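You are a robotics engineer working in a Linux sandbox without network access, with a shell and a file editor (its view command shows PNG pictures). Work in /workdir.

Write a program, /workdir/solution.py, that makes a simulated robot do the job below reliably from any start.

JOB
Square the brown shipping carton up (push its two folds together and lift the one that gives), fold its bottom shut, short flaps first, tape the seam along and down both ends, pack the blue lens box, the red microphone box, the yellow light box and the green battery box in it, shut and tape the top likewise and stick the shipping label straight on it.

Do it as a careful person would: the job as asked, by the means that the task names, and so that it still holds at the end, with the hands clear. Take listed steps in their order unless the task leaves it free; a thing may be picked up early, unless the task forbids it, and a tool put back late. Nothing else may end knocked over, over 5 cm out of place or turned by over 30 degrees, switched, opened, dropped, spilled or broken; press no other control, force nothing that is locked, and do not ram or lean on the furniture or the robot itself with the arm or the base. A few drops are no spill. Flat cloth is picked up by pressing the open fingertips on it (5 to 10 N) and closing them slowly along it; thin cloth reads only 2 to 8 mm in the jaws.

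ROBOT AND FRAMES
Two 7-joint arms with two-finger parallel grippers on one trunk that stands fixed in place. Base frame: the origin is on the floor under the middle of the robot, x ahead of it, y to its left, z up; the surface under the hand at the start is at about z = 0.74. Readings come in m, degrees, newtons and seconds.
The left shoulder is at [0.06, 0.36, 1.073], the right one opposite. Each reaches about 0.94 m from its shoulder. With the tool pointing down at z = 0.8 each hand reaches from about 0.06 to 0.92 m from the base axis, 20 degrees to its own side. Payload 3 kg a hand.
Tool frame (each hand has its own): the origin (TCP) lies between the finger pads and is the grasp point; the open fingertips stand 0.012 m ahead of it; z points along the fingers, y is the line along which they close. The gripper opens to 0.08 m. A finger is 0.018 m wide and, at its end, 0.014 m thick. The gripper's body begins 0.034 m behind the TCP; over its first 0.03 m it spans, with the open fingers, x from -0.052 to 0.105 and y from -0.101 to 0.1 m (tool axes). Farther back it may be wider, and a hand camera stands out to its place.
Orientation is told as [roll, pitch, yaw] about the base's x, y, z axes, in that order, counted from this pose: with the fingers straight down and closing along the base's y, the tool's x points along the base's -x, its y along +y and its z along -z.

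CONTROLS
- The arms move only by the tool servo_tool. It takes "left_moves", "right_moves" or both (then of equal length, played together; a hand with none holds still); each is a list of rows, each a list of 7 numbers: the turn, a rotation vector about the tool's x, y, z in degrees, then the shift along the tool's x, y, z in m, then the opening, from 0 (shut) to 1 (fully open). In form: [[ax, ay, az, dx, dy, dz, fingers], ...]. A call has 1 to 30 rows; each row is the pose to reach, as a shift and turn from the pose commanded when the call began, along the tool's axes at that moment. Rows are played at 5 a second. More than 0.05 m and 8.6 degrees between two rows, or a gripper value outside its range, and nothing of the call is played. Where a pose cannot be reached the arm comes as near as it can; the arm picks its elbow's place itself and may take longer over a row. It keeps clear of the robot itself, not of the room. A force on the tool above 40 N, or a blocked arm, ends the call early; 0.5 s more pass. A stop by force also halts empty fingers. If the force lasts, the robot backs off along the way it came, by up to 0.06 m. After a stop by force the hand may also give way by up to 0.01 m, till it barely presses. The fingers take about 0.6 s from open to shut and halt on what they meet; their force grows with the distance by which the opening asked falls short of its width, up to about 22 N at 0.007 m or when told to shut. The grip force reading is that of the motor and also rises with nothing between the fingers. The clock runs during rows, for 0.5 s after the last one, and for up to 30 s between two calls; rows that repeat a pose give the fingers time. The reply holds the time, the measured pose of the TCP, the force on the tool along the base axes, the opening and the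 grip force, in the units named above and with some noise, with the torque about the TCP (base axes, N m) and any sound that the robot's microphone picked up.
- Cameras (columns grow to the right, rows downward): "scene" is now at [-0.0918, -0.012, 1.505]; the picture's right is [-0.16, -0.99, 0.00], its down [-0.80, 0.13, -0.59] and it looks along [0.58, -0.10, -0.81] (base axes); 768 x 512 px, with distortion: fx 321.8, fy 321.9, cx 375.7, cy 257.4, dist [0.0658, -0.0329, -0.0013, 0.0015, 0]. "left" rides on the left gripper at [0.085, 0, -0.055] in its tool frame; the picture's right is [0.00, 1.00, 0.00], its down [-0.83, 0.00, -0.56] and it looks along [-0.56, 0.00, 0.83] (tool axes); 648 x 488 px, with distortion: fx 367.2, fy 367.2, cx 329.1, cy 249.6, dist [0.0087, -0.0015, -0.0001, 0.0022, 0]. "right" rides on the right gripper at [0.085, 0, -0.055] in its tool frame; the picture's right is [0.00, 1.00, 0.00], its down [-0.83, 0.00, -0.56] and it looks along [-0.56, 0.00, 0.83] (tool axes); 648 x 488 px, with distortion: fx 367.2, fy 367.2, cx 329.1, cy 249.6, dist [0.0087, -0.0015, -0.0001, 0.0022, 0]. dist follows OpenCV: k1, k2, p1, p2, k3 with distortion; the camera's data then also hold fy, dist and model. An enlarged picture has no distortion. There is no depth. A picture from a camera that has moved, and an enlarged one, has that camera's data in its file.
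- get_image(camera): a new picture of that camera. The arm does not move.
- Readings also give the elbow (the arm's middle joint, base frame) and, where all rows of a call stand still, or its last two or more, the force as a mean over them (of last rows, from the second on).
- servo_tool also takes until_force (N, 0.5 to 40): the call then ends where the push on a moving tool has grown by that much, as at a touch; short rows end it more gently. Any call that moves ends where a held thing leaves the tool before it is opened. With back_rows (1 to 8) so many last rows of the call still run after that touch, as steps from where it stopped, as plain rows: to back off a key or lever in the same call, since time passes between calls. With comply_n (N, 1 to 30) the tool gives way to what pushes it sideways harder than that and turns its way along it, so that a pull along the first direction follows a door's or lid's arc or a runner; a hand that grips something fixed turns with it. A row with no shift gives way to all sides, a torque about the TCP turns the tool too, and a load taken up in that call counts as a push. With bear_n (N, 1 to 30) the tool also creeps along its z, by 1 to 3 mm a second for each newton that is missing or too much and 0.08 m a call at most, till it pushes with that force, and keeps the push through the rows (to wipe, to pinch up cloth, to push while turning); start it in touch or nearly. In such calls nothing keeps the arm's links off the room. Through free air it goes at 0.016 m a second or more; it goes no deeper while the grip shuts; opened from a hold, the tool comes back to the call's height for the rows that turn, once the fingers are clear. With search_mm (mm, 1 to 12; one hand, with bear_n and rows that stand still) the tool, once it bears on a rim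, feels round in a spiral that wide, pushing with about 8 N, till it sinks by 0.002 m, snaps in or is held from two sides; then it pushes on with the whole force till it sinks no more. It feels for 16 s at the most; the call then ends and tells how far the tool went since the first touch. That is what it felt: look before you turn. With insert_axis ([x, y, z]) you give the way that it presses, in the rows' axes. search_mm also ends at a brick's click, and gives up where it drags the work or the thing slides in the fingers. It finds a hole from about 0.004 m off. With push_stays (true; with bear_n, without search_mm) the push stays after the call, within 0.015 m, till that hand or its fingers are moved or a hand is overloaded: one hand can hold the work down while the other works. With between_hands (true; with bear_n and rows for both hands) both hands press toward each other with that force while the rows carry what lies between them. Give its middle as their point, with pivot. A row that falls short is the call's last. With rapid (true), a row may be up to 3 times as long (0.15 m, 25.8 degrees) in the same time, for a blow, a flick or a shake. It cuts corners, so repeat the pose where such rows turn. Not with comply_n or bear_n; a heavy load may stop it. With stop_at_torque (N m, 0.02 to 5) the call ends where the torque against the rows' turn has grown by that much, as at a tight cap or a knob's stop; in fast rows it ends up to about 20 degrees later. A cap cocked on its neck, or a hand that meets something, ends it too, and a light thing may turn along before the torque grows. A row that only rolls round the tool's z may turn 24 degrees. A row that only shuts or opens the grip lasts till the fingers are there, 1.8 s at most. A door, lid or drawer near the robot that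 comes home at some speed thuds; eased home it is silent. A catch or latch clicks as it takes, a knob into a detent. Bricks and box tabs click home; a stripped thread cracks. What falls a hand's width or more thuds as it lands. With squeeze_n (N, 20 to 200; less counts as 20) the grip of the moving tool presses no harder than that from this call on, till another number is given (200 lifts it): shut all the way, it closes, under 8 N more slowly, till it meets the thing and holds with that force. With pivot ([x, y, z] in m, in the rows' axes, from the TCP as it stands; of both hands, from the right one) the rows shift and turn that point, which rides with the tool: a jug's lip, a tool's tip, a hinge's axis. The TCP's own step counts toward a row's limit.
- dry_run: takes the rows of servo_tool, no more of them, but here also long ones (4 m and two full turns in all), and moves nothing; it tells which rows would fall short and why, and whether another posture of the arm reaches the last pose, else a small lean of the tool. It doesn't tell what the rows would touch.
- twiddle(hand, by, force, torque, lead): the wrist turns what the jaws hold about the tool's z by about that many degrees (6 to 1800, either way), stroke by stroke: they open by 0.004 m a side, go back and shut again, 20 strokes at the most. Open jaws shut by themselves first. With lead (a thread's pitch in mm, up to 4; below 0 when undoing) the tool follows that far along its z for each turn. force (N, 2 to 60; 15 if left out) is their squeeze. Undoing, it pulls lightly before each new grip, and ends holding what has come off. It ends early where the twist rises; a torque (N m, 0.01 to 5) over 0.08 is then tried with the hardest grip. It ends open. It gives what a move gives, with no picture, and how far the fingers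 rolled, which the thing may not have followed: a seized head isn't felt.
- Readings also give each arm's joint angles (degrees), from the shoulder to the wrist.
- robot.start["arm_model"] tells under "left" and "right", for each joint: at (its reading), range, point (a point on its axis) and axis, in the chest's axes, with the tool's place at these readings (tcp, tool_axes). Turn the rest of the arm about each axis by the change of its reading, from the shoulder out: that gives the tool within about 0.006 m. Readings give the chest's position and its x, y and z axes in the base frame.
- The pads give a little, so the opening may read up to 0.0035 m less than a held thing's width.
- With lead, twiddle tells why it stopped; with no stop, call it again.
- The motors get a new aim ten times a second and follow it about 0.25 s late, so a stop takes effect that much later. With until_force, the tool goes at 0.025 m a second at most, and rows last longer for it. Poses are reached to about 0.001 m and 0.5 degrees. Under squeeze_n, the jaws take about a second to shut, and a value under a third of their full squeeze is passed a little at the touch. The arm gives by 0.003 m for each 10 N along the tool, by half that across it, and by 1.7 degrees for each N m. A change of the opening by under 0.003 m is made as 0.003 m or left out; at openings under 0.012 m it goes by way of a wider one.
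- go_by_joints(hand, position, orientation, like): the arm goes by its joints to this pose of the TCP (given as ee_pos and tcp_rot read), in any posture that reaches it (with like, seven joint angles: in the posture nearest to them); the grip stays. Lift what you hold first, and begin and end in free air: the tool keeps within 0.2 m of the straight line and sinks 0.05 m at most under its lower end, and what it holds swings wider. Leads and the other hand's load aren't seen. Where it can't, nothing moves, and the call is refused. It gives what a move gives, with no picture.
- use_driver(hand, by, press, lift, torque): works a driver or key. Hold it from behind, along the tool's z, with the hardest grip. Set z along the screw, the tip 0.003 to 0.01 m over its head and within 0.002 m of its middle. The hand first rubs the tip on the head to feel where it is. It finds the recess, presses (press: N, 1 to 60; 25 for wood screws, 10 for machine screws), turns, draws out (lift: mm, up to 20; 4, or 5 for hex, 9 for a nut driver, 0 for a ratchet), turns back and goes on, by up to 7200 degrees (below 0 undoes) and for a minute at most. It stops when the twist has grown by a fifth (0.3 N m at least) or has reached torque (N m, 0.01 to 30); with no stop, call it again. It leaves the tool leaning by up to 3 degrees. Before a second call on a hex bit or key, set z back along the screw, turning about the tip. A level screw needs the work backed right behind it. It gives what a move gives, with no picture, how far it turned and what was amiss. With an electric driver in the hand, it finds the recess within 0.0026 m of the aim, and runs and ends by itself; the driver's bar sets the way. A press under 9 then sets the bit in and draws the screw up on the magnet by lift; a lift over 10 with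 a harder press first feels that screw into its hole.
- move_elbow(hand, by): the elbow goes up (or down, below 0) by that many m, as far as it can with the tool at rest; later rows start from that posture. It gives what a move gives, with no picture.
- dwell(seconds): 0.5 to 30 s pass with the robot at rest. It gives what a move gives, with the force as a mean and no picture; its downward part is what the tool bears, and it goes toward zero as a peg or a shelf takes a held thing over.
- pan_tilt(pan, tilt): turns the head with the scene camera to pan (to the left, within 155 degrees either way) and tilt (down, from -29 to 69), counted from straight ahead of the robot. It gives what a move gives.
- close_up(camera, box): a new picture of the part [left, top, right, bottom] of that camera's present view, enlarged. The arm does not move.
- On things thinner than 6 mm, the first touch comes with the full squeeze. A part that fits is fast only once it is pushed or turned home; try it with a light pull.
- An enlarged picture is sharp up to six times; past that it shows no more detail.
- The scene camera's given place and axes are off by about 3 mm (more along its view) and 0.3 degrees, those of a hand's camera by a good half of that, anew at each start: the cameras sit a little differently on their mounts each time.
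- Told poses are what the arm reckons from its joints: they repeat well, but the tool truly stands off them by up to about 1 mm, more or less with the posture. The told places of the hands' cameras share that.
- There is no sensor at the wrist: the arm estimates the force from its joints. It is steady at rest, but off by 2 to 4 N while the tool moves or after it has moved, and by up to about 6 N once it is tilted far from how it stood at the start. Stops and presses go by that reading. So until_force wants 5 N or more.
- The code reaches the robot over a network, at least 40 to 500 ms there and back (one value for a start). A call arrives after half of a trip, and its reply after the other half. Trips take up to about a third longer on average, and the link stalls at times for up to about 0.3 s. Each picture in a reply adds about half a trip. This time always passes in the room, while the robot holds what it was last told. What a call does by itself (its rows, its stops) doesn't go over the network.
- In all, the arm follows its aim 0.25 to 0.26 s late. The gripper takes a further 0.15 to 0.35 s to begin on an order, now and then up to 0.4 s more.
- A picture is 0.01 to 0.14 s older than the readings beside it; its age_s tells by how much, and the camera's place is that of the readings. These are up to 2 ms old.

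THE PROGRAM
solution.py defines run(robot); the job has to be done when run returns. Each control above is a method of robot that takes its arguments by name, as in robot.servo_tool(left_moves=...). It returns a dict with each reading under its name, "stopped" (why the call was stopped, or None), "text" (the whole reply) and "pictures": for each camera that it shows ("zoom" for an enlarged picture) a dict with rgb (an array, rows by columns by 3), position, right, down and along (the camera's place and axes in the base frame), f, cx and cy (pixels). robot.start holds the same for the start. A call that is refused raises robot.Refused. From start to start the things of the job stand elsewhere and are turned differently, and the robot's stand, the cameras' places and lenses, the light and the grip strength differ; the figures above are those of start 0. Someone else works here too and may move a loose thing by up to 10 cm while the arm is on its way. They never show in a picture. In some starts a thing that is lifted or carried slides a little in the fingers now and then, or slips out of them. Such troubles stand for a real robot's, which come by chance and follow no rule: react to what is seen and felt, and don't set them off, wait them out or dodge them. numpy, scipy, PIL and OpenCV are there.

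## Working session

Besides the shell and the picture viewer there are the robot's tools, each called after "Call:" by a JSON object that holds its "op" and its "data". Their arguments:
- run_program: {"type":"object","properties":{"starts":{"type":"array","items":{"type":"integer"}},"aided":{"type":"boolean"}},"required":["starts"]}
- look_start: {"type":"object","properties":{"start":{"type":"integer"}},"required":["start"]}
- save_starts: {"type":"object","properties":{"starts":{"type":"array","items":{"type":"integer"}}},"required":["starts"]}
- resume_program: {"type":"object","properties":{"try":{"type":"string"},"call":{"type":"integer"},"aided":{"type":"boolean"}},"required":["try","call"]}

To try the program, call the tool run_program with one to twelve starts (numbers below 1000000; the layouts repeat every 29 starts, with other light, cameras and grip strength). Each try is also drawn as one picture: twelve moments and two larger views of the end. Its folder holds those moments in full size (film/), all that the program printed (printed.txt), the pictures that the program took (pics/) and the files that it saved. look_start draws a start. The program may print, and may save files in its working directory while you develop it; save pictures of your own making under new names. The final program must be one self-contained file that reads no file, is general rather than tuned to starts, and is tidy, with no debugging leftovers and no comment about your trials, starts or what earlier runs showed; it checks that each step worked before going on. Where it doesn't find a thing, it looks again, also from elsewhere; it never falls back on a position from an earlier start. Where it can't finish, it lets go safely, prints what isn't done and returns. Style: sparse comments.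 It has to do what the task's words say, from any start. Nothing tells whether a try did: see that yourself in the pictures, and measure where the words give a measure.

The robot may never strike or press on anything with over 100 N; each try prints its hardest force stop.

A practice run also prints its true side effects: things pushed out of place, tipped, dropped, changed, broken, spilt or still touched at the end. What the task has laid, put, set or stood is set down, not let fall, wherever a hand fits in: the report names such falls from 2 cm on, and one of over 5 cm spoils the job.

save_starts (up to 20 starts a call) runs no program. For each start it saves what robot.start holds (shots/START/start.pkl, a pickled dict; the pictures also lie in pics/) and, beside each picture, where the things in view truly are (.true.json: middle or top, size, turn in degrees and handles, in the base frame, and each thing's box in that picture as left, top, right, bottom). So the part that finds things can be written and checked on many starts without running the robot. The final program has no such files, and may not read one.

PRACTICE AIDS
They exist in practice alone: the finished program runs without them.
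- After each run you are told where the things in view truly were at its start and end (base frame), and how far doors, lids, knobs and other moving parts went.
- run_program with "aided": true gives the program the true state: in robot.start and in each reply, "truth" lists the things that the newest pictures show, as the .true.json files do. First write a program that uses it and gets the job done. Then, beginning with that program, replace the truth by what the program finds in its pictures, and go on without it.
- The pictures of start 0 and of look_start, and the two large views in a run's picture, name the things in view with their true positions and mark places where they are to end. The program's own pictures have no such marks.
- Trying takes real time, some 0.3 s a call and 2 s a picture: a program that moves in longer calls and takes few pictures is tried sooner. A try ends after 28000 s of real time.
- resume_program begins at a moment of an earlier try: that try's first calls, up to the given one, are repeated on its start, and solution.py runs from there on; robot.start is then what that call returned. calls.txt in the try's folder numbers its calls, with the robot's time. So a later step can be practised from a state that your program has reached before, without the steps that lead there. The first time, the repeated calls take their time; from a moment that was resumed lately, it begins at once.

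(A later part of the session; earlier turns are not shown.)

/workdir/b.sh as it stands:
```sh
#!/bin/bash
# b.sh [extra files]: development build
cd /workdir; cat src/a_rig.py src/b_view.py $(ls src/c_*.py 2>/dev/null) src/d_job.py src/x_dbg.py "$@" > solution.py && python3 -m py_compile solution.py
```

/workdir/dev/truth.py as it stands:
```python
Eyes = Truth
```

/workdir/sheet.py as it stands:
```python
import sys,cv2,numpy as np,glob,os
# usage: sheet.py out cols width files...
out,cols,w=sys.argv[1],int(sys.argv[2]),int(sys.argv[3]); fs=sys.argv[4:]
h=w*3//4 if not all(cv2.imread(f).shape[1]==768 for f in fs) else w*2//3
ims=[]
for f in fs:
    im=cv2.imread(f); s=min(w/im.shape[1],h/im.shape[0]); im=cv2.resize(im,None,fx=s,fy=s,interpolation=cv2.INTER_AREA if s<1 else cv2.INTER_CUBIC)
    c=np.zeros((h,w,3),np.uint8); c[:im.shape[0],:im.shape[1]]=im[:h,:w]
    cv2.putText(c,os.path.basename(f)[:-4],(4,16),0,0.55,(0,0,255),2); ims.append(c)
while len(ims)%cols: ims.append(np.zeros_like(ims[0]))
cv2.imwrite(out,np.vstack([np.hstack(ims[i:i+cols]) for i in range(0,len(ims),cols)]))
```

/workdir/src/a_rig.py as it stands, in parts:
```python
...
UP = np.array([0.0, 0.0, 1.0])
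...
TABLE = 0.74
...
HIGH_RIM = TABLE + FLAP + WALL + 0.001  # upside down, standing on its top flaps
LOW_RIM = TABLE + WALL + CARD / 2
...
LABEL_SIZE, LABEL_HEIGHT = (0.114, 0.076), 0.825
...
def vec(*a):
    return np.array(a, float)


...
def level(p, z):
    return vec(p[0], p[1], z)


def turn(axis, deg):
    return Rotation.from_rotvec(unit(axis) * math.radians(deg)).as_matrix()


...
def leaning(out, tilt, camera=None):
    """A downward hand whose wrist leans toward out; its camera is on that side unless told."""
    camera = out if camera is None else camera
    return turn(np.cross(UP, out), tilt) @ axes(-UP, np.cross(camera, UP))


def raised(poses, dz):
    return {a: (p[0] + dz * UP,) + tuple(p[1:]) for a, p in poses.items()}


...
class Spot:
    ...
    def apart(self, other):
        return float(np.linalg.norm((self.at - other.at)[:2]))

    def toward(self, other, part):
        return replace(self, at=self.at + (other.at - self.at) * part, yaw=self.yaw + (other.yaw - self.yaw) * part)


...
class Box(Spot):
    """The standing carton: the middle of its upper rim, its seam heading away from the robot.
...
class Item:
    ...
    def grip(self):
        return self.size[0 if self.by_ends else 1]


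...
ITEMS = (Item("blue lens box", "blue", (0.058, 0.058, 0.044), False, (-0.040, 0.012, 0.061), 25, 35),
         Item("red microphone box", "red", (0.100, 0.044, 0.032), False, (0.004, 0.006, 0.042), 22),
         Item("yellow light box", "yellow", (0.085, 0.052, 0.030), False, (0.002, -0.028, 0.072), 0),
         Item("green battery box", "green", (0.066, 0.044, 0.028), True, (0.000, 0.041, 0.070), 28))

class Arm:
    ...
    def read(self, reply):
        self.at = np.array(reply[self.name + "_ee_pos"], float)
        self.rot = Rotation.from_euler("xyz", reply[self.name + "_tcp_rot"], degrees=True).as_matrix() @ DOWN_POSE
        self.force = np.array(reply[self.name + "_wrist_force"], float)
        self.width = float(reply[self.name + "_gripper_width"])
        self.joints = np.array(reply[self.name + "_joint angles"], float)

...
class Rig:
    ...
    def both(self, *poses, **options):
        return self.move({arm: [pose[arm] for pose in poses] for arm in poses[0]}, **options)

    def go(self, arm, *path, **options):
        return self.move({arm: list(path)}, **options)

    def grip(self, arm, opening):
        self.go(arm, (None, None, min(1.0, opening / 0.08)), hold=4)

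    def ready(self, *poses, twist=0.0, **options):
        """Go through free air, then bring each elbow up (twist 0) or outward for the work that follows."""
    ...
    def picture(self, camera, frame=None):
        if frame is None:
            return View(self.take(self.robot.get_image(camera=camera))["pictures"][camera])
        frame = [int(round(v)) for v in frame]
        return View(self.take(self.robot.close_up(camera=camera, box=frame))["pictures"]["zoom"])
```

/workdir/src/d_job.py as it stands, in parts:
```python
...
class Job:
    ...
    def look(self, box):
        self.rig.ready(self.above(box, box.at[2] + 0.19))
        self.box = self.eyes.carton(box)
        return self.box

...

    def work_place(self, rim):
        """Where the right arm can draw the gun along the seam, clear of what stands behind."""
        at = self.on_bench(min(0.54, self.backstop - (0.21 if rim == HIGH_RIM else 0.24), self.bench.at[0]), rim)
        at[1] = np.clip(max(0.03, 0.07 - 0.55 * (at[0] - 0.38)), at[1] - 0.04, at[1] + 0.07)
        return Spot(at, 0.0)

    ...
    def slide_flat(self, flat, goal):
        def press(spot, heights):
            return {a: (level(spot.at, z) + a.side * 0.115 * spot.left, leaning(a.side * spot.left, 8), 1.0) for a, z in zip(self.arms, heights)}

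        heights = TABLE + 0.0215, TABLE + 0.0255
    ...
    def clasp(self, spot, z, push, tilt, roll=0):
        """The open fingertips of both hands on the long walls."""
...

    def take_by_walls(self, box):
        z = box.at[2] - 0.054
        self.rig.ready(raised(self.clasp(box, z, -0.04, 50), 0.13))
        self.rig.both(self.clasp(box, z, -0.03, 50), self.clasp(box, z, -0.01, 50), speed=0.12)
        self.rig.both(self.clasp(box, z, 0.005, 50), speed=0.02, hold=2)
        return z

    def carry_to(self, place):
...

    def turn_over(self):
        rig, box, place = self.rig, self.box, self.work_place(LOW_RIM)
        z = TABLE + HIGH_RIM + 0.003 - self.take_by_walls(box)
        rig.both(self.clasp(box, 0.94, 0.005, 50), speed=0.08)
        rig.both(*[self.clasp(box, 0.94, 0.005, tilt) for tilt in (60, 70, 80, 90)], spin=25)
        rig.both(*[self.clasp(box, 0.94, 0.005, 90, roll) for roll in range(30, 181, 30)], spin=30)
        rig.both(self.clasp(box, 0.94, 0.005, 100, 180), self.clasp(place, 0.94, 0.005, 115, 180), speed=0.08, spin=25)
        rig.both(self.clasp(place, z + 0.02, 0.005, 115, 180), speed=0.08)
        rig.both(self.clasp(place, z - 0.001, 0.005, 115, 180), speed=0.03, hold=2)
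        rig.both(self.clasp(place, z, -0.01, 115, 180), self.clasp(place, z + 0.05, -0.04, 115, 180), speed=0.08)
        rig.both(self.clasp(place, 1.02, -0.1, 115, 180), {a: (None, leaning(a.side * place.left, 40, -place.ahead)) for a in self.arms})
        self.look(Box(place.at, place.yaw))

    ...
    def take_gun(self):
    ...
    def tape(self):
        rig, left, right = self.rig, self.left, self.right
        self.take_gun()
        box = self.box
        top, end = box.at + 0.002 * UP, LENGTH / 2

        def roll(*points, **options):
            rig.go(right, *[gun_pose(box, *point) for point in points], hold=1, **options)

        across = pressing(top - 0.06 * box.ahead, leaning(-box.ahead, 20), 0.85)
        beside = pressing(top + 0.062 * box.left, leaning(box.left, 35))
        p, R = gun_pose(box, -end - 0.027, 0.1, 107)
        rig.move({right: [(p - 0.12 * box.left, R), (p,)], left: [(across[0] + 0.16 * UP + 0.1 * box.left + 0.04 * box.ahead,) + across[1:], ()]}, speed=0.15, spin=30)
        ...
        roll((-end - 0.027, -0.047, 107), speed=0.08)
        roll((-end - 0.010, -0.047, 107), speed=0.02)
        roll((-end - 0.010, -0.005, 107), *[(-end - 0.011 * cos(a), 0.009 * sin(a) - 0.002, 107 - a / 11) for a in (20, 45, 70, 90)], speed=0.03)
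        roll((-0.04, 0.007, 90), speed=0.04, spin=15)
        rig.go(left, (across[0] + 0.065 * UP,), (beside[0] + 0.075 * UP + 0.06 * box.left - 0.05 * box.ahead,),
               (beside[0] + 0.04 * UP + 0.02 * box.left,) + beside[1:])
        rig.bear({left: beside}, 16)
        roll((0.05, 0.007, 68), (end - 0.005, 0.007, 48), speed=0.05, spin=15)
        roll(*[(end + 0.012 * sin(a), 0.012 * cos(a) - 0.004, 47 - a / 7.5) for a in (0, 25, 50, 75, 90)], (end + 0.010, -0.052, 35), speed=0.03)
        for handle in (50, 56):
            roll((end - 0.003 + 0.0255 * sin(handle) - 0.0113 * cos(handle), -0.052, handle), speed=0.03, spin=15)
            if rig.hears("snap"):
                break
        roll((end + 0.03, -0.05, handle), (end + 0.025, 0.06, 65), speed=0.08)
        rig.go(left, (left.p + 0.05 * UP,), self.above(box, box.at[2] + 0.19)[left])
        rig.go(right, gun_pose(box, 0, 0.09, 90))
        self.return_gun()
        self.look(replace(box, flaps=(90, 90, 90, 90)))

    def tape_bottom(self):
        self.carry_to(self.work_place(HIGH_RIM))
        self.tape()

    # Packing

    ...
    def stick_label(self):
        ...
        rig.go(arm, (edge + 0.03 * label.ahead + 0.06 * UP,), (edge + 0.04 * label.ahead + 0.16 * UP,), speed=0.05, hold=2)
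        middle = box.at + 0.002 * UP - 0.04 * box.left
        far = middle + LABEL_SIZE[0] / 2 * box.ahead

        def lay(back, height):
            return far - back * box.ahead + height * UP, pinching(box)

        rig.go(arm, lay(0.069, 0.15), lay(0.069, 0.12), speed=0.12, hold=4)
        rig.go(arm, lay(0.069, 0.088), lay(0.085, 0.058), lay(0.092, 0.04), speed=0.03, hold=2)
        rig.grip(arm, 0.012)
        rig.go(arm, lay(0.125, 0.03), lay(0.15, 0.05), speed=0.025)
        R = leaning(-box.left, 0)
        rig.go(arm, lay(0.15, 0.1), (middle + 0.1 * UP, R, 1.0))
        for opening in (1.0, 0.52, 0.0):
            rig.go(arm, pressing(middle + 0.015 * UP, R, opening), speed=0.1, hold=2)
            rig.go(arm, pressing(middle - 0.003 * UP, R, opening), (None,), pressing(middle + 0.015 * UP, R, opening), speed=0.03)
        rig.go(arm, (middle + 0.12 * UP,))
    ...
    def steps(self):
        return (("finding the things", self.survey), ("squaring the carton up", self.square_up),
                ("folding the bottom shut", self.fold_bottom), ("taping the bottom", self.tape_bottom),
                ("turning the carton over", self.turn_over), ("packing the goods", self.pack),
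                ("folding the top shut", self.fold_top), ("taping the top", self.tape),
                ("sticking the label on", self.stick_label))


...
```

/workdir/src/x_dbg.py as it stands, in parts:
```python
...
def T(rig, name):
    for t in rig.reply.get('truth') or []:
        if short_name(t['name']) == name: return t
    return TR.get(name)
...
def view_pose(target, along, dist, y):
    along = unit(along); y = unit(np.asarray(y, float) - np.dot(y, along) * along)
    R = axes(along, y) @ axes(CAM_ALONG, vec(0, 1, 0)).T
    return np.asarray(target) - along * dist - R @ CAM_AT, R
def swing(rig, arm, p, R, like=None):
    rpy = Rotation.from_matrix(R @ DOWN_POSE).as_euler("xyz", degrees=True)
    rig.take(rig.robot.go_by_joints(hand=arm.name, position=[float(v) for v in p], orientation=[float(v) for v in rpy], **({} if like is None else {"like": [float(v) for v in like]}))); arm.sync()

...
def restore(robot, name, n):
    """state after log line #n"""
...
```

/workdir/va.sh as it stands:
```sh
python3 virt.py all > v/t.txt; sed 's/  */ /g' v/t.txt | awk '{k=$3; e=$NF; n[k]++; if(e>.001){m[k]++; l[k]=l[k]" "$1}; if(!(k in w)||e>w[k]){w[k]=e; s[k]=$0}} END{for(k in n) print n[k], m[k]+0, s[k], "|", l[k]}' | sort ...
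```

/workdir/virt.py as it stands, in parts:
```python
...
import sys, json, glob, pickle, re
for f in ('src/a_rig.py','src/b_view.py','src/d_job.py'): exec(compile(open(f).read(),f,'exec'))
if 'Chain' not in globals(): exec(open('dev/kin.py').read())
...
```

View /workdir/v/a.png

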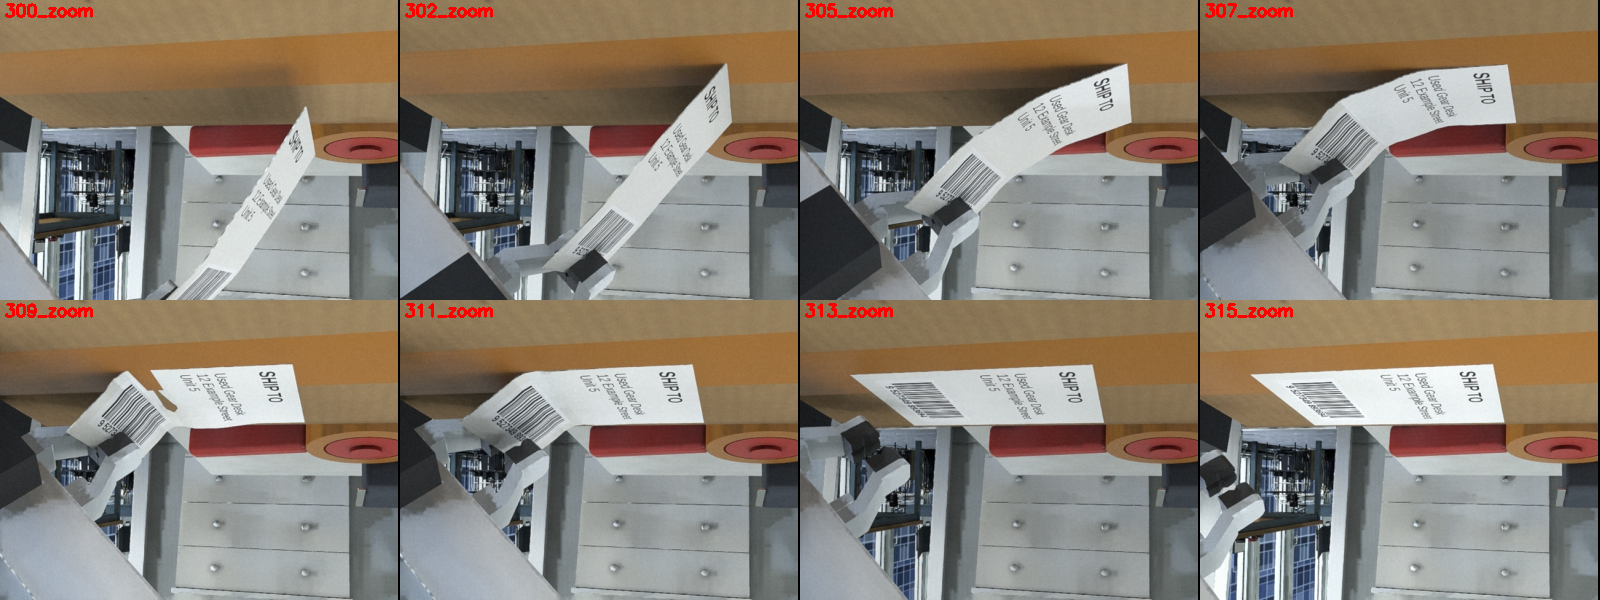

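```bash
cd /workdir && cat > dev/f2.py <<'E'
def run(robot):
    job = Job(robot); rig = job.rig; L, R = rig.arms
    box = Box(vec(0.537, 0.0305, 0.843), 0.0)
    def pinching(spot, lean=42):
        Q = leaning(-spot.ahead, lean, -spot.left)
        return turn(Q[:, 1] * np.sign(Q[2, 1]), -45) @ Q
    middle = box.at + 0.002 * UP - 0.04 * box.left
    far = middle + LABEL_SIZE[0] / 2 * box.ahead
    lay = lambda back, height, lean=42: (far - back * box.ahead + height * UP, pinching(box, lean))
    R.p, R.R = lay(0.069, 0.12); R.g = 0
    pl, Rl = view_pose(far - 0.085 * box.ahead + 0.03 * UP, (-0.3, -0.92, -0.2), 0.27, vec(-1, 0, 0))
    swing(rig, L, pl, Rl)
    far = far - 0.03 * box.ahead
    fr = [184, 140, 464, 350]
    def lab(tag):
        rig.picture('left', fr); x = T(rig, 'shipping label'); print(tag, R.at - R.p, R.force, x and (x['centre'], x['yaw'], x['tilt'], x['foot_top_z']), T(rig, 'C')['centre'])
    rig.go(R, lay(0.069, 0.12), hold=2)
    for d, h in ((0.069, 0.088), (0.085, 0.058), (0.092, 0.04), (0.095, 0.034), (0.097, 0.029), (0.099, 0.025)):
        rig.go(R, lay(d, h), speed=0.03, hold=2); lab('lay')
    rig.grip(R, 0.012); lab('open')
    rig.go(R, lay(0.11, 0.027), speed=0.025, hold=1); lab('back')
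    rig.go(R, lay(0.125, 0.03), speed=0.025, hold=1); lab('back')
    rig.go(R, lay(0.15, 0.05), speed=0.025, hold=1); lab('back')
E
./b.sh dev/truth.py dev/f2.py
```

```text
(no output)
```

Call:
{"op": "resume_program", "data": {"try": "042_start50", "call": 242, "aided": true}}

```text
start 50: the program ran to its end; ended at 496 s after 23 calls; force stops 0; side effects: sold tray is still touched; picture: runs/045_start50/film.png
truly, at the start (base frame, m): brown shipping carton middle [0.606, 0.091, 0.742], turned -99.0 degrees; blue lens box middle [0.71, 0.377, 0.766], turned -87.0 degrees; brown shipping carton inside top [0.562, 0.098, 0.823], turned -99.0 degrees; red microphone box middle [0.683, 0.289, 0.76], turned -3.0 degrees; yellow light box middle [0.577, 0.38, 0.759], turned 2.0 degrees; green battery box middle [0.559, 0.29, 0.758], turned -6.0 degrees; shipping label middle [0.695, -0.407, 0.825], turned -91.0 degrees; brown shipping carton back bottom flap middle [0.491, -0.052, 0.751], turned to 0.0 degrees (shut 90.0, open 0.0); brown shipping carton back wall middle [0.581, -0.067, 0.751], turned to 178.0 degrees (shut 90.0, open 0.0); brown shipping carton front bottom flap middle [0.516, 0.105, 0.742], turned to 0.0 degrees (shut 90.0, open 0.0); brown shipping carton left bottom flap middle [0.525, 0.135, 0.748], turned to 0.0 degrees (shut 90.0, open 0.0); brown shipping carton back top flap middle [0.671, -0.081, 0.751], turned to 0.0 degrees (shut 90.0, open 0.0); brown shipping carton left wall middle [0.611, 0.121, 0.748], turned to 2.0 degrees (shut 90.0, open 0.0); brown shipping carton front top flap middle [0.696, 0.077, 0.742], turned to 0.0 degrees (shut 90.0, open 0.0); brown shipping carton left top flap middle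 [0.697, 0.107, 0.748], turned to 0.0 degrees (shut 90.0, open 0.0); red tape gun middle [0.636, -0.282, 0.779], turned -1.0 degrees
truly, at the end (base frame, m): brown shipping carton middle [0.532, 0.111, 0.792], turned 0.0 degrees; shipping label middle [0.508, -0.009, 0.846], turned -90.0 degrees; brown shipping carton left top flap middle [0.462, 0.031, 0.839], turned to 89.7 degrees (shut 90.0, open 0.0); brown shipping carton front top flap middle [0.532, 0.071, 0.843], turned to 90.0 degrees (shut 90.0, open 0.0); brown shipping carton left wall middle [0.421, 0.03, 0.792], turned to 88.8 degrees (shut 90.0, open 0.0); brown shipping carton back top flap middle [0.534, -0.012, 0.843], turned to 89.9 degrees (shut 90.0, open 0.0); brown shipping carton right top flap middle [0.604, 0.028, 0.839], turned to 89.7 degrees (shut 90.0, open 0.0); brown shipping carton back wall middle [0.534, -0.052, 0.792], turned to 91.2 degrees (shut 90.0, open 0.0); brown shipping carton front bottom flap middle [0.532, 0.071, 0.742], turned to 90.0 degrees (shut 90.0, open 0.0); brown shipping carton right wall middle [0.645, 0.029, 0.792], turned to 88.8 degrees (shut 90.0, open 0.0); shallow goods tray middle [0.632, 0.336, 0.747], turned -91.0 degrees; red tape gun middle [0.638, -0.283, 0.779], turned -1.0 degrees; packing tool board middle [0.637, -0.345, 0.745], turned -90.0 degrees; carton leaflet middle [0.979, -0.014, 0.873], turned -104.0 degrees
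truly, parts that move: brown shipping carton back bottom flap turns from 90 (shut) to 0 (open) degrees: 0 at the start, 0 to 0 on the way, 0 at the end; brown shipping carton back wall turns from 90 (shut) to 0 (open) degrees: 178 at the start, 91.2 to 178 on the way, 91.2 at the end; brown shipping carton front bottom flap turns from 90 (shut) to 0 (open) degrees: 0 at the start, 0 to 90 on the way, 90 at the end; brown shipping carton left bottom flap turns from 90 (shut) to 0 (open) degrees: 0 at the start, 0 to 0 on the way, 0 at the end; brown shipping carton back top flap turns from 90 (shut) to 0 (open) degrees: 0 at the start, 0 to 90 on the way, 89.9 at the end; brown shipping carton left wall turns from 90 (shut) to 0 (open) degrees: 2 at the start, 2 to 88.8 on the way, 88.8 at the end; brown shipping carton front top flap turns from 90 (shut) to 0 (open) degrees: 0 at the start, 0 to 90 on the way, 90 at the end; brown shipping carton left top flap turns from 90 (shut) to 0 (open) degrees: 0 at the start, 0 to 89.7 on the way, 89.7 at the end
lay [0.0001 0.0001 0.0006] [ 2.  -1.8 -0.9] ([0.528, -0.009, 0.89], -89.0, 55, [0.845, 0.936]) [0.536, 0.112, 0.792]
lay [-0.0002 -0.0002  0.0006] [ 2.9 -1.9 -1.4] ([0.524, -0.009, 0.876], -89.0, 32, [0.845, 0.906]) [0.536, 0.112, 0.792]
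lay [-0.0002  0.0003  0.0005] [ 3.9 -2.  -0.9] ([0.52, -0.009, 0.866], -89.0, 19, [0.845, 0.888]) [0.536, 0.112, 0.792]
lay [-0.0002 -0.0003  0.0006] [ 6.1 -1.7 -1.4] ([0.518, -0.009, 0.863], -90.0, 10, [0.845, 0.882]) [0.535, 0.112, 0.792]
lay [-0.0001 -0.0004  0.0005] [ 5.7 -1.3 -0.7] ([0.516, -0.009, 0.861], -90.0, 2, [0.845, 0.877]) [0.534, 0.111, 0.792]
lay [ 0.0002 -0.0005  0.0014] [ 6.6 -2.1  2. ] ([0.514, -0.009, 0.859], -90.0, 1, [0.845, 0.874]) [0.532, 0.111, 0.792]
open [ 0.0003 -0.0007  0.0002] [ 3.9 -2.4 -0.7] ([0.512, -0.009, 0.857], -90.0, 1, [0.845, 0.869]) [0.532, 0.111, 0.792]
back [0.0001 0.0003 0.0007] [ 4.6 -1.7 -2.5] ([0.509, -0.009, 0.855], -90.0, 9, [0.845, 0.865]) [0.532, 0.111, 0.792]
back [-0.     -0.0007  0.0002] [ 4.3 -1.3 -3.2] ([0.508, -0.009, 0.846], -90.0, 1, [0.845, 0.846]) [0.532, 0.111, 0.792]
back [ 0.0003 -0.0002  0.0006] [ 3.5 -0.8 -2.5] ([0.508, -0.009, 0.846], -90.0, 1, [0.845, 0.846]) [0.532, 0.111, 0.792]
```

```bash
cd /workdir && python3 sheet.py v/a.png 5 320 runs/045_start50/pics/*zoom.png
```

```text
(no output)
```

View /workdir/v/a.png

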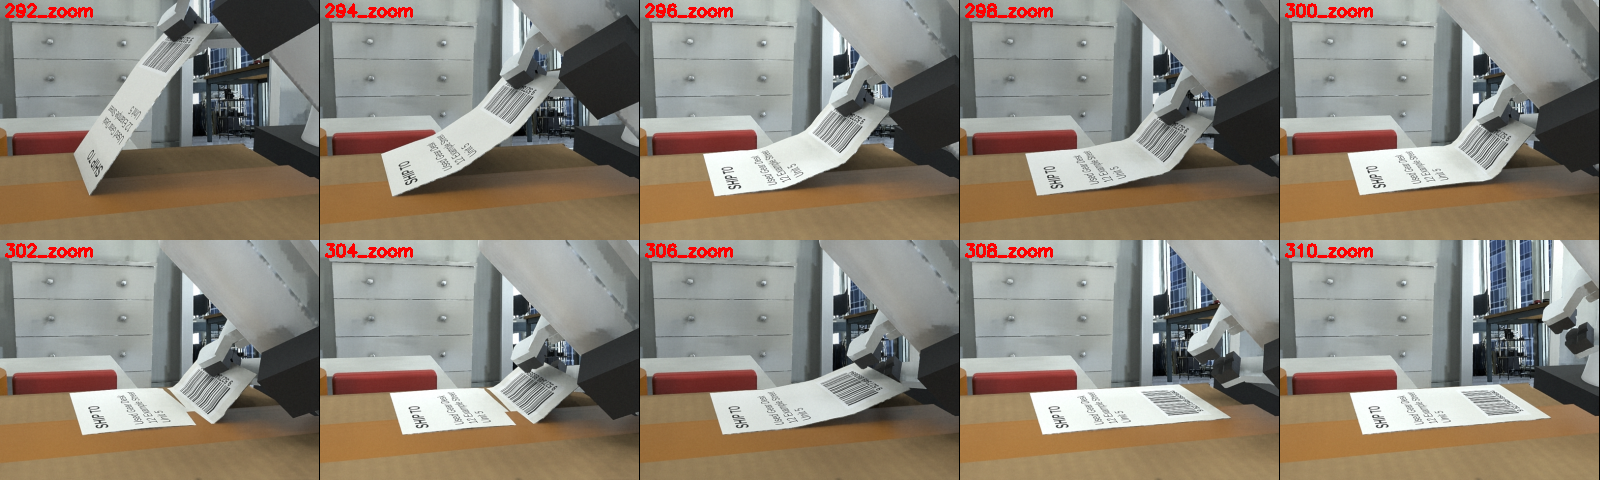

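```bash
cd /workdir
python3 - <<'E'
s=open('src/d_job.py').read()
def rep(a,b):
    global s
    assert s.count(a)==1,(a,s.count(a)); s=s.replace(a,b)
rep("""            return {a: (level(spot.at, z) + a.side * 0.115 * spot.left, leaning(a.side * spot.left, 8), 1.0) for a, z in zip(self.arms, heights)}
""","""            return {a: (level(spot.at, z) + a.side * 0.115 * spot.left, leaning(a.side * spot.left, a.side * 6), 1.0) for a, z in zip(self.arms, heights)}
""")
rep("""        rig, box, place = self.rig, self.box, self.work_place(LOW_RIM)
""","""        rig, box, place = self.rig, self.box, self.work_place(LOW_RIM, 0.0)
""")
rep("def work_place(self, rim):","def work_place(self, rim, leftmost=0.07):")
rep("at[1] - 0.04, at[1] + 0.07)","at[1] - 0.04, at[1] + leftmost)")
rep("""        self.take_gun()
        box = self.box
""","""        place = self.work_place(self.box.at[2])
        if self.box.apart(place) > 0.01 or abs(self.box.yaw) > 3:
            self.carry_to(place)
        self.take_gun()
        box = self.box
""")
rep("""    def tape_bottom(self):
        self.carry_to(self.work_place(HIGH_RIM))
        self.tape()

""","")
rep("self.tape_bottom)","self.tape)")
rep("""47 - a / 7.5) for a in (0, 25, 50, 75, 90)], (end + 0.010, -0.052, 35), speed=0.03)""","""46 - a / 5.3) for a in (0, 25, 50, 75, 90)],
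             (end + 0.007, -0.014, 29), (end + 0.007, -0.052, 29), speed=0.03)""")
rep("""        for handle in (50, 56):
""","""        for handle in (48, 55):
""")
rep("middle = box.at + 0.002 * UP - 0.04 * box.left","middle = box.at + 0.002 * UP - 0.04 * box.left - 0.027 * box.ahead")
rep("far = middle + LABEL_SIZE[0] / 2 * box.ahead","far = middle + (LABEL_SIZE[0] / 2 - 0.004) * box.ahead")
rep("lay(0.092, 0.04), speed","lay(0.091, 0.04), lay(0.097, 0.025), speed")
open('src/d_job.py','w').write(s)
s=open('src/a_rig.py').read()
rep("(0.002, -0.028, 0.072), 0)","(0.002, 0.028, 0.072), 25)")
rep("(0.000, 0.041, 0.070), 28)","(0.000, -0.041, 0.070), -5)")
rep("(0.004, 0.006, 0.042), 22)","(0.004, -0.004, 0.042), 22)")
open('src/a_rig.py','w').write(s)
E
./b.sh dev/truth.py; cat virt.py; time sh va.sh
```

```text
"""virt.py LAYOUT [run] : kinematic dry run of the job"""
import sys, json, glob, pickle, re
for f in ('src/a_rig.py','src/b_view.py','src/d_job.py'): exec(compile(open(f).read(),f,'exec'))
if 'Chain' not in globals(): exec(open('dev/kin.py').read())
np.set_printoptions(precision=3, suppress=True, linewidth=200)
def segd(a,b,c,d,n=9):
    t=np.linspace(0,1,n)[:,None]; return np.linalg.norm((a+(b-a)*t)[:,None]-(c+(d-c)*t)[None],axis=2).min()
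def caps(C,q,side):
    at,R,p,s=C.forward(q); W=p[5]; ax=s[5]*side*-1
    fore=-s[4]*np.sign((W-p[3])@-s[4])
    e5=W-0.384*fore
    return dict(elbow=(p[2],p[3],.06),fore=(e5,W-.2*fore,.055),fore2=(W-.2*fore+.03*ax,W+.08*ax,.045),wrist=(W+.07*ax,W,.05),j7=(at-.26*R[:,2],at-.11*R[:,2],.048),
                hand=(at-.067*R[:,2]-.075*R[:,1],at-.067*R[:,2]+.075*R[:,1],.03),cam=(at-.065*R[:,2],at-.065*R[:,2]+.09*R[:,0],.02))
def gap(ch,q):
    A,B=caps(ch['left'],q['left'],1),caps(ch['right'],q['right'],-1)
    return min((segd(a[0],a[1],b[0],b[1])-a[2]-b[2],i+'-'+j) for i,a in A.items() for j,b in B.items())
class Virt:
    Refused=KeyError
    def __init__(s,i):
        d=s.d=pickle.load(open(f'shots/{i}/start.pkl','rb')); s.start=d
        s.ch={n:Chain(d['arm_model'][n],np.array(d['chest position']),d['chest axes']) for n in ('left','right')}
        s.q={n:np.array(d[n+'_joint angles'],float) for n in s.ch}; s.cmd={n:s.ch[n].forward(s.q[n])[:2] for n in s.ch}; s.w={n:.08 for n in s.ch}
        s.start=dict(d,**s.reply()); s.rec=[]
    def where(s):
        f=sys._getframe(1)
        while f and not isinstance(f.f_locals.get('self'),Job): f=f.f_back
        g=f.f_back; 
        return '%s:%d'%(f.f_code.co_name,f.f_lineno)
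    def force(s,n):
        f=sys._getframe(1); L={}
        while f: L.setdefault(f.f_code.co_name,f.f_locals); f=f.f_back
        if 'bear' in L: return [0,0,L['bear']['force']]
        if 'square_up' in L and 'push' in L['square_up']: return 26*L['square_up']['flat'].left*(1 if n=='left' else -1)
        return [0,0,0]
    def reply(s):
        r={'text':'heard: rip, snap','stopped':None,'pictures':{}}
        for n in s.ch:
            p,R=s.cmd[n]; r[n+'_ee_pos']=p; r[n+'_tcp_rot']=Rotation.from_matrix(R@DOWN_POSE).as_euler('xyz',degrees=True); r[n+'_wrist_force']=s.force(n)
            r[n+'_gripper_width']=s.w[n]; r[n+'_joint angles']=s.q[n]; r[n+'_elbow']=s.ch[n].forward(s.q[n])[2][3]
        return r
    def track(s,n,p,R):
        C=s.ch[n]; q=s.q[n].copy()
        for i in range(40):
            at,rot,pts,sp=C.forward(q); e=np.concatenate([p-at,WROT*np.radians(rotvec(R@rot.T))])
            if np.linalg.norm(e)<2e-4: break
            J=np.vstack([np.cross(sp,at-pts).T,WROT*sp.T]); dq=J.T@np.linalg.solve(J@J.T+DAMP*np.eye(6),e)
            stuck=((q>C.high-1.5)&(dq>0))|((q<C.low+1.5)&(dq<0))
            if stuck.any(): J[:,stuck]=0; dq=J.T@np.linalg.solve(J@J.T+DAMP*np.eye(6),e)
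            q=np.clip(q+np.degrees(dq)*min(1,.2/np.abs(dq).max()),C.low+1,C.high-1)
        jump=np.abs(q-s.q[n]).max(); s.q[n]=q; return np.linalg.norm(e),jump
    def servo_tool(s,left_moves=None,right_moves=None,**k):
        mv={n:m for n,m in (('left',left_moves),('right',right_moves)) if m}; base=dict(s.cmd); worst={n:(999,0) for n in s.ch}; g=(9,''); err=0; jump=0
        for i in range(len(next(iter(mv.values())))):
            for n,m in mv.items():
                p,R=base[n]; r=np.array(m[i]); new=(p+R@r[3:6],R@Rotation.from_rotvec(np.radians(r[:3])).as_matrix())
                assert np.linalg.norm(new[0]-s.cmd[n][0])<.0501 and np.linalg.norm(rotvec(new[1]@s.cmd[n][1].T))<8.61
                s.cmd[n]=new; s.w[n]=r[6]*.08; e,j=s.track(n,*new); err=max(err,e); jump=max(jump,j)
                C=s.ch[n]; mm=np.minimum(s.q[n]-C.low,C.high-s.q[n]); worst[n]=min(worst[n],(mm.min(),mm.argmin()+1))
            if i%2==0 or i==len(m)-1: g=min(g,gap(s.ch,s.q))
        s.rec.append(dict(at=s.where(),q={n:s.q[n].copy() for n in s.q},worst=worst,gap=g,err=err,jump=jump,cmd=dict(s.cmd)))
        return s.reply()
    def go_by_joints(s,hand,position,orientation,like):
        p=np.array(position); R=Rotation.from_euler('xyz',orientation,degrees=True).as_matrix()@DOWN_POSE; C=s.ch[hand]; q0=s.q[hand].copy(); p0=s.cmd[hand][0]
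        s.q[hand]=np.array(like,float); e,_=s.track(hand,p,R); s.cmd[hand]=(p,R); q1=s.q[hand].copy(); g=(9,''); wander=0
        for t in np.linspace(0,1,9):
            q=q0+(q1-q0)*t; wander=max(wander,np.linalg.norm(C.forward(q)[0]-(p0+(p-p0)*t))); g=min(g,gap(s.ch,dict(s.q,**{hand:q})))
        s.rec.append(dict(at=s.where()+' J%s %.3f'%(hand[0],wander),q={n:s.q[n].copy() for n in s.q},worst={n:(999,0) for n in s.ch},gap=g,err=e,jump=0,cmd=dict(s.cmd)))
        return s.reply()
WROT,DAMP=.3,1e-4
def things(i):
    d=json.load(open(glob.glob(f'shots/{i}/pics/*scene.true.json')[0])); d=d if isinstance(d,list) else d['things']; return {t['name']:t for t in d}
class Ideal:
    def __init__(s,rig): s.rig=rig
    def survey(s):
        T=things(LAY); t=T['shipping label']; lab=Spot(vec(*t['centre']),t['yaw']+90)
        def rel(dx,dy,z,yaw=0): return Spot(level(lab.at+dx*lab.ahead+dy*lab.left,z),lab.yaw+yaw)
        t=T.get('brown shipping carton',dict(centre=[.41,-.01,0],yaw=-92)); y=t['yaw']+90
        goods={it.name:rel(*a) for it,a in zip(ITEMS,((.008,.784,.766,4),(-.018,.696,.76,-2),(-.125,.786,.759,3),(-.142,.696,.758,-5)))}
        return lab,rel(-.0935,.106,GUN_HEIGHT),Spot(level(t['centre'],TABLE)-.08*heading(y+90),y),goods
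    def backstop(s,b): return b.at[0]+BACK
    def flat(s,g): return g
    def carton(s,g): return g
    gun=label=flat
    def item(s,i,g): return g
Eyes=Ideal; BACK=.18
BACKS=json.load(open('back.json'))
def simulate(i,back=0):
    global LAY,BACK; LAY,BACK=i,BACKS[str(i)]+back; v=Virt(i); job=Job(v)
    for name,step in job.steps(): step()
    return v.rec
def show(r): return '%-28s L%s R%s m L%d/q%d R%d/q%d gap %.3f %s jump %d err %.4f'%(r['at'],np.round(r['q']['left']).astype(int).tolist(),np.round(r['q']['right']).astype(int).tolist(),*r['worst']['left'],*r['worst']['right'],*r['gap'],r['jump'],r['err'])
def flagged(a):
    return ['%d %.2f '%a+show(r).replace(', ',',') for r in simulate(*a) if min(w[0] for w in r['worst'].values())<MM or r['gap'][0]<GG or r['err']>.001 or r['jump']>35 or ' J' in r['at'] and float(r['at'].split()[-1])>.05]
MM,GG=3,.02
import warnings; warnings.simplefilter('ignore')
if __name__=='__main__' and sys.argv[1]=='all':
    from multiprocessing import Pool
    with Pool(2) as P:
        for L in P.map(flagged,[(i,-.005) for i in range(29)]):
            for l in L: print(l)
elif __name__=='__main__':
    for r in simulate(int(sys.argv[1]),float(sys.argv[2]) if len(sys.argv)>2 else 0): print(show(r).replace(', ',','))
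2 0 20 -0.01 fold_top:199 L[57,26,-6,122,-8,27,59] R[5,43,22,91,-2,76,-154] m L48/q4 R55/q7 gap 0.019 j7-fore2 jump 2 err 0.0002 | 
3 0 6 -0.01 fold_top:200 L[54,8,-2,122,-2,48,54] R[5,28,24,93,0,81,-152] m L50/q4 R56/q7 gap 0.018 j7-fore2 jump 4 err 0.0000 | 
16 0 18 -0.01 look:37 Jr 0.053 L[15,-32,-3,146,20,63,-87] R[23,-27,0,143,22,58,-77] m L999/q0 R999/q0 gap 0.306 fore2-fore2 jump 0 err 0.0002 | 
1 0 8 -0.01 put_in:347 Jl 0.054 L[3,4,35,129,2,44,-54] R[13,-20,-5,142,22,56,-94] m L999/q0 R999/q0 gap 0.169 fore2-fore2 jump 0 err 0.0000 | 
3 0 1 -0.01 return_gun:269 L[7,-27,-1,142,21,65,-93] R[-29,15,47,156,-40,18,54] m L999/q0 R15/q4 gap 0.217 fore2-cam jump 40 err 0.0002 | 
9 0 4 -0.01 return_gun:272 L[45,-21,-32,146,12,47,-83] R[-31,-40,39,155,28,61,-13] m L999/q0 R10/q4 gap 0.341 fore2-fore2 jump 38 err 0.0002 | 
2 0 6 -0.01 square_up:109 L[35,-2,2,157,23,21,-78] R[-122,19,126,171,-16,19,-66] m L17/q4 R2/q4 gap 0.230 fore2-fore2 jump 54 err 0.0001 | 
1 0 6 -0.01 stand_up:124 L[24,44,-8,103,81,102,-58] R[-92,96,73,158,58,0,-76] m L33/q4 R2/q2 gap 0.252 hand-hand jump 6 err 0.0002 | 
6 0 18 -0.01 stand_up:128 L[28,37,-32,108,75,123,-60] R[54,-21,-54,173,109,67,-78] m L53/q2 R1/q4 gap 0.420 hand-hand jump 73 err 0.0002 | 
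4 0 1 -0.01 take_by_walls:225 L[34,-39,-23,171,66,25,-108] R[20,14,4,115,55,67,-123] m L2/q4 R58/q4 gap 0.321 hand-hand jump 18 err 0.0001 | 
3 0 14 -0.01 take_item:331 L[-14,-23,19,173,24,32,-112] R[15,-20,-12,142,19,58,-97] m L1/q4 R999/q0 gap 0.198 j7-fore2 jump 16 err 0.0002 | 
3 0 1 -0.01 take_item:333 L[-36,0,33,171,27,11,-125] R[23,-31,-13,152,16,55,-87] m L2/q4 R999/q0 gap 0.484 fore2-fore2 jump 12 err 0.0001 | 
2 0 1 -0.01 take_item:336 L[-38,-42,32,167,32,56,-128] R[23,-31,-13,152,16,55,-87] m L2/q4 R999/q0 gap 0.448 fore2-fore2 jump 11 err 0.0002 | 
2 0 1 -0.01 tape:297 L[40,-3,-18,154,68,34,-128] R[-4,17,36,128,110,65,30] m L1/q4 R999/q0 gap 0.034 hand-hand jump 20 err 0.0001 | 
1 0 18 -0.01 tape:300 L[31,-6,-2,151,65,33,-116] R[5,-50,56,171,149,78,13] m L999/q0 R2/q4 gap 0.092 fore2-hand jump 2 err 0.0000 | 
22 0 0 -0.01 tape:301 L[36,4,-9,139,62,36,-114] R[18,-14,30,171,137,79,-42] m L999/q0 R1/q4 gap 0.120 wrist-hand jump 5 err 0.0002 | 
4 0 1 -0.01 tape:304 L[20,-4,2,149,61,37,-119] R[-8,-31,68,165,151,81,-4] m L999/q0 R2/q5 gap 0.142 wrist-hand jump 2 err 0.0001 | 
real	0m38.423s
user	1m8.968s
sys	0m0.198s
```

```bash
cd /workdir && python3 - <<'E'
s=open('src/d_job.py').read()
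def rep(a,b):
    global s
    assert s.count(a)==1,(a,s.count(a)); s=s.replace(a,b)
i=s.index("    def take_by_walls"); j=s.index("    def turn_over")
s=s[:i]+'''    def take_by_walls(self, box, z, tilt):
        self.rig.ready(raised(self.clasp(box, z, -0.04, tilt), 0.13))
        self.rig.both(self.clasp(box, z, -0.03, tilt), self.clasp(box, z, -0.01, tilt), speed=0.12)
        self.rig.both(self.clasp(box, z, 0.005, tilt), speed=0.02, hold=2)

    def carry_to(self, place):
        rig, box, tilt = self.rig, self.box, 28
        z, lift = box.at[2] - 0.042, 0.015 if box.at[2] == HIGH_RIM else 0.001
        self.take_by_walls(box, z, tilt)
        rig.both(*[self.clasp(box.toward(place, k / 4), z + lift, 0.005, tilt) for k in range(5)], speed=0.07, spin=15)
        rig.both(self.clasp(place, z, 0.005, tilt), speed=0.03, hold=1)
        rig.both(self.clasp(place, z, -0.01, tilt), speed=0.04)
        rig.both(self.clasp(place, z + 0.03, -0.03, tilt), self.clasp(place, z + 0.15, -0.05, tilt))
        self.look(replace(box, at=place.at, yaw=place.yaw))

'''+s[j:]
rep("""        z = TABLE + HIGH_RIM + 0.003 - self.take_by_walls(box)
""","""        self.take_by_walls(box, HIGH_RIM - 0.054, 50)
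        z = TABLE + 0.057
""")
open('src/d_job.py','w').write(s)
s=open('src/x_dbg.py').read()
s+='''
_run = run
def run(robot):
    try: _run(robot)
    finally:
        if QUIET: robot.pan_tilt(pan=150, tilt=-25); robot.get_image(camera='scene')
QUIET = False
'''
open('src/x_dbg.py','w').write(s)
E
./b.sh dev/truth.py; sh va.sh | awk '$2>0'
```

```text
(no output)
```

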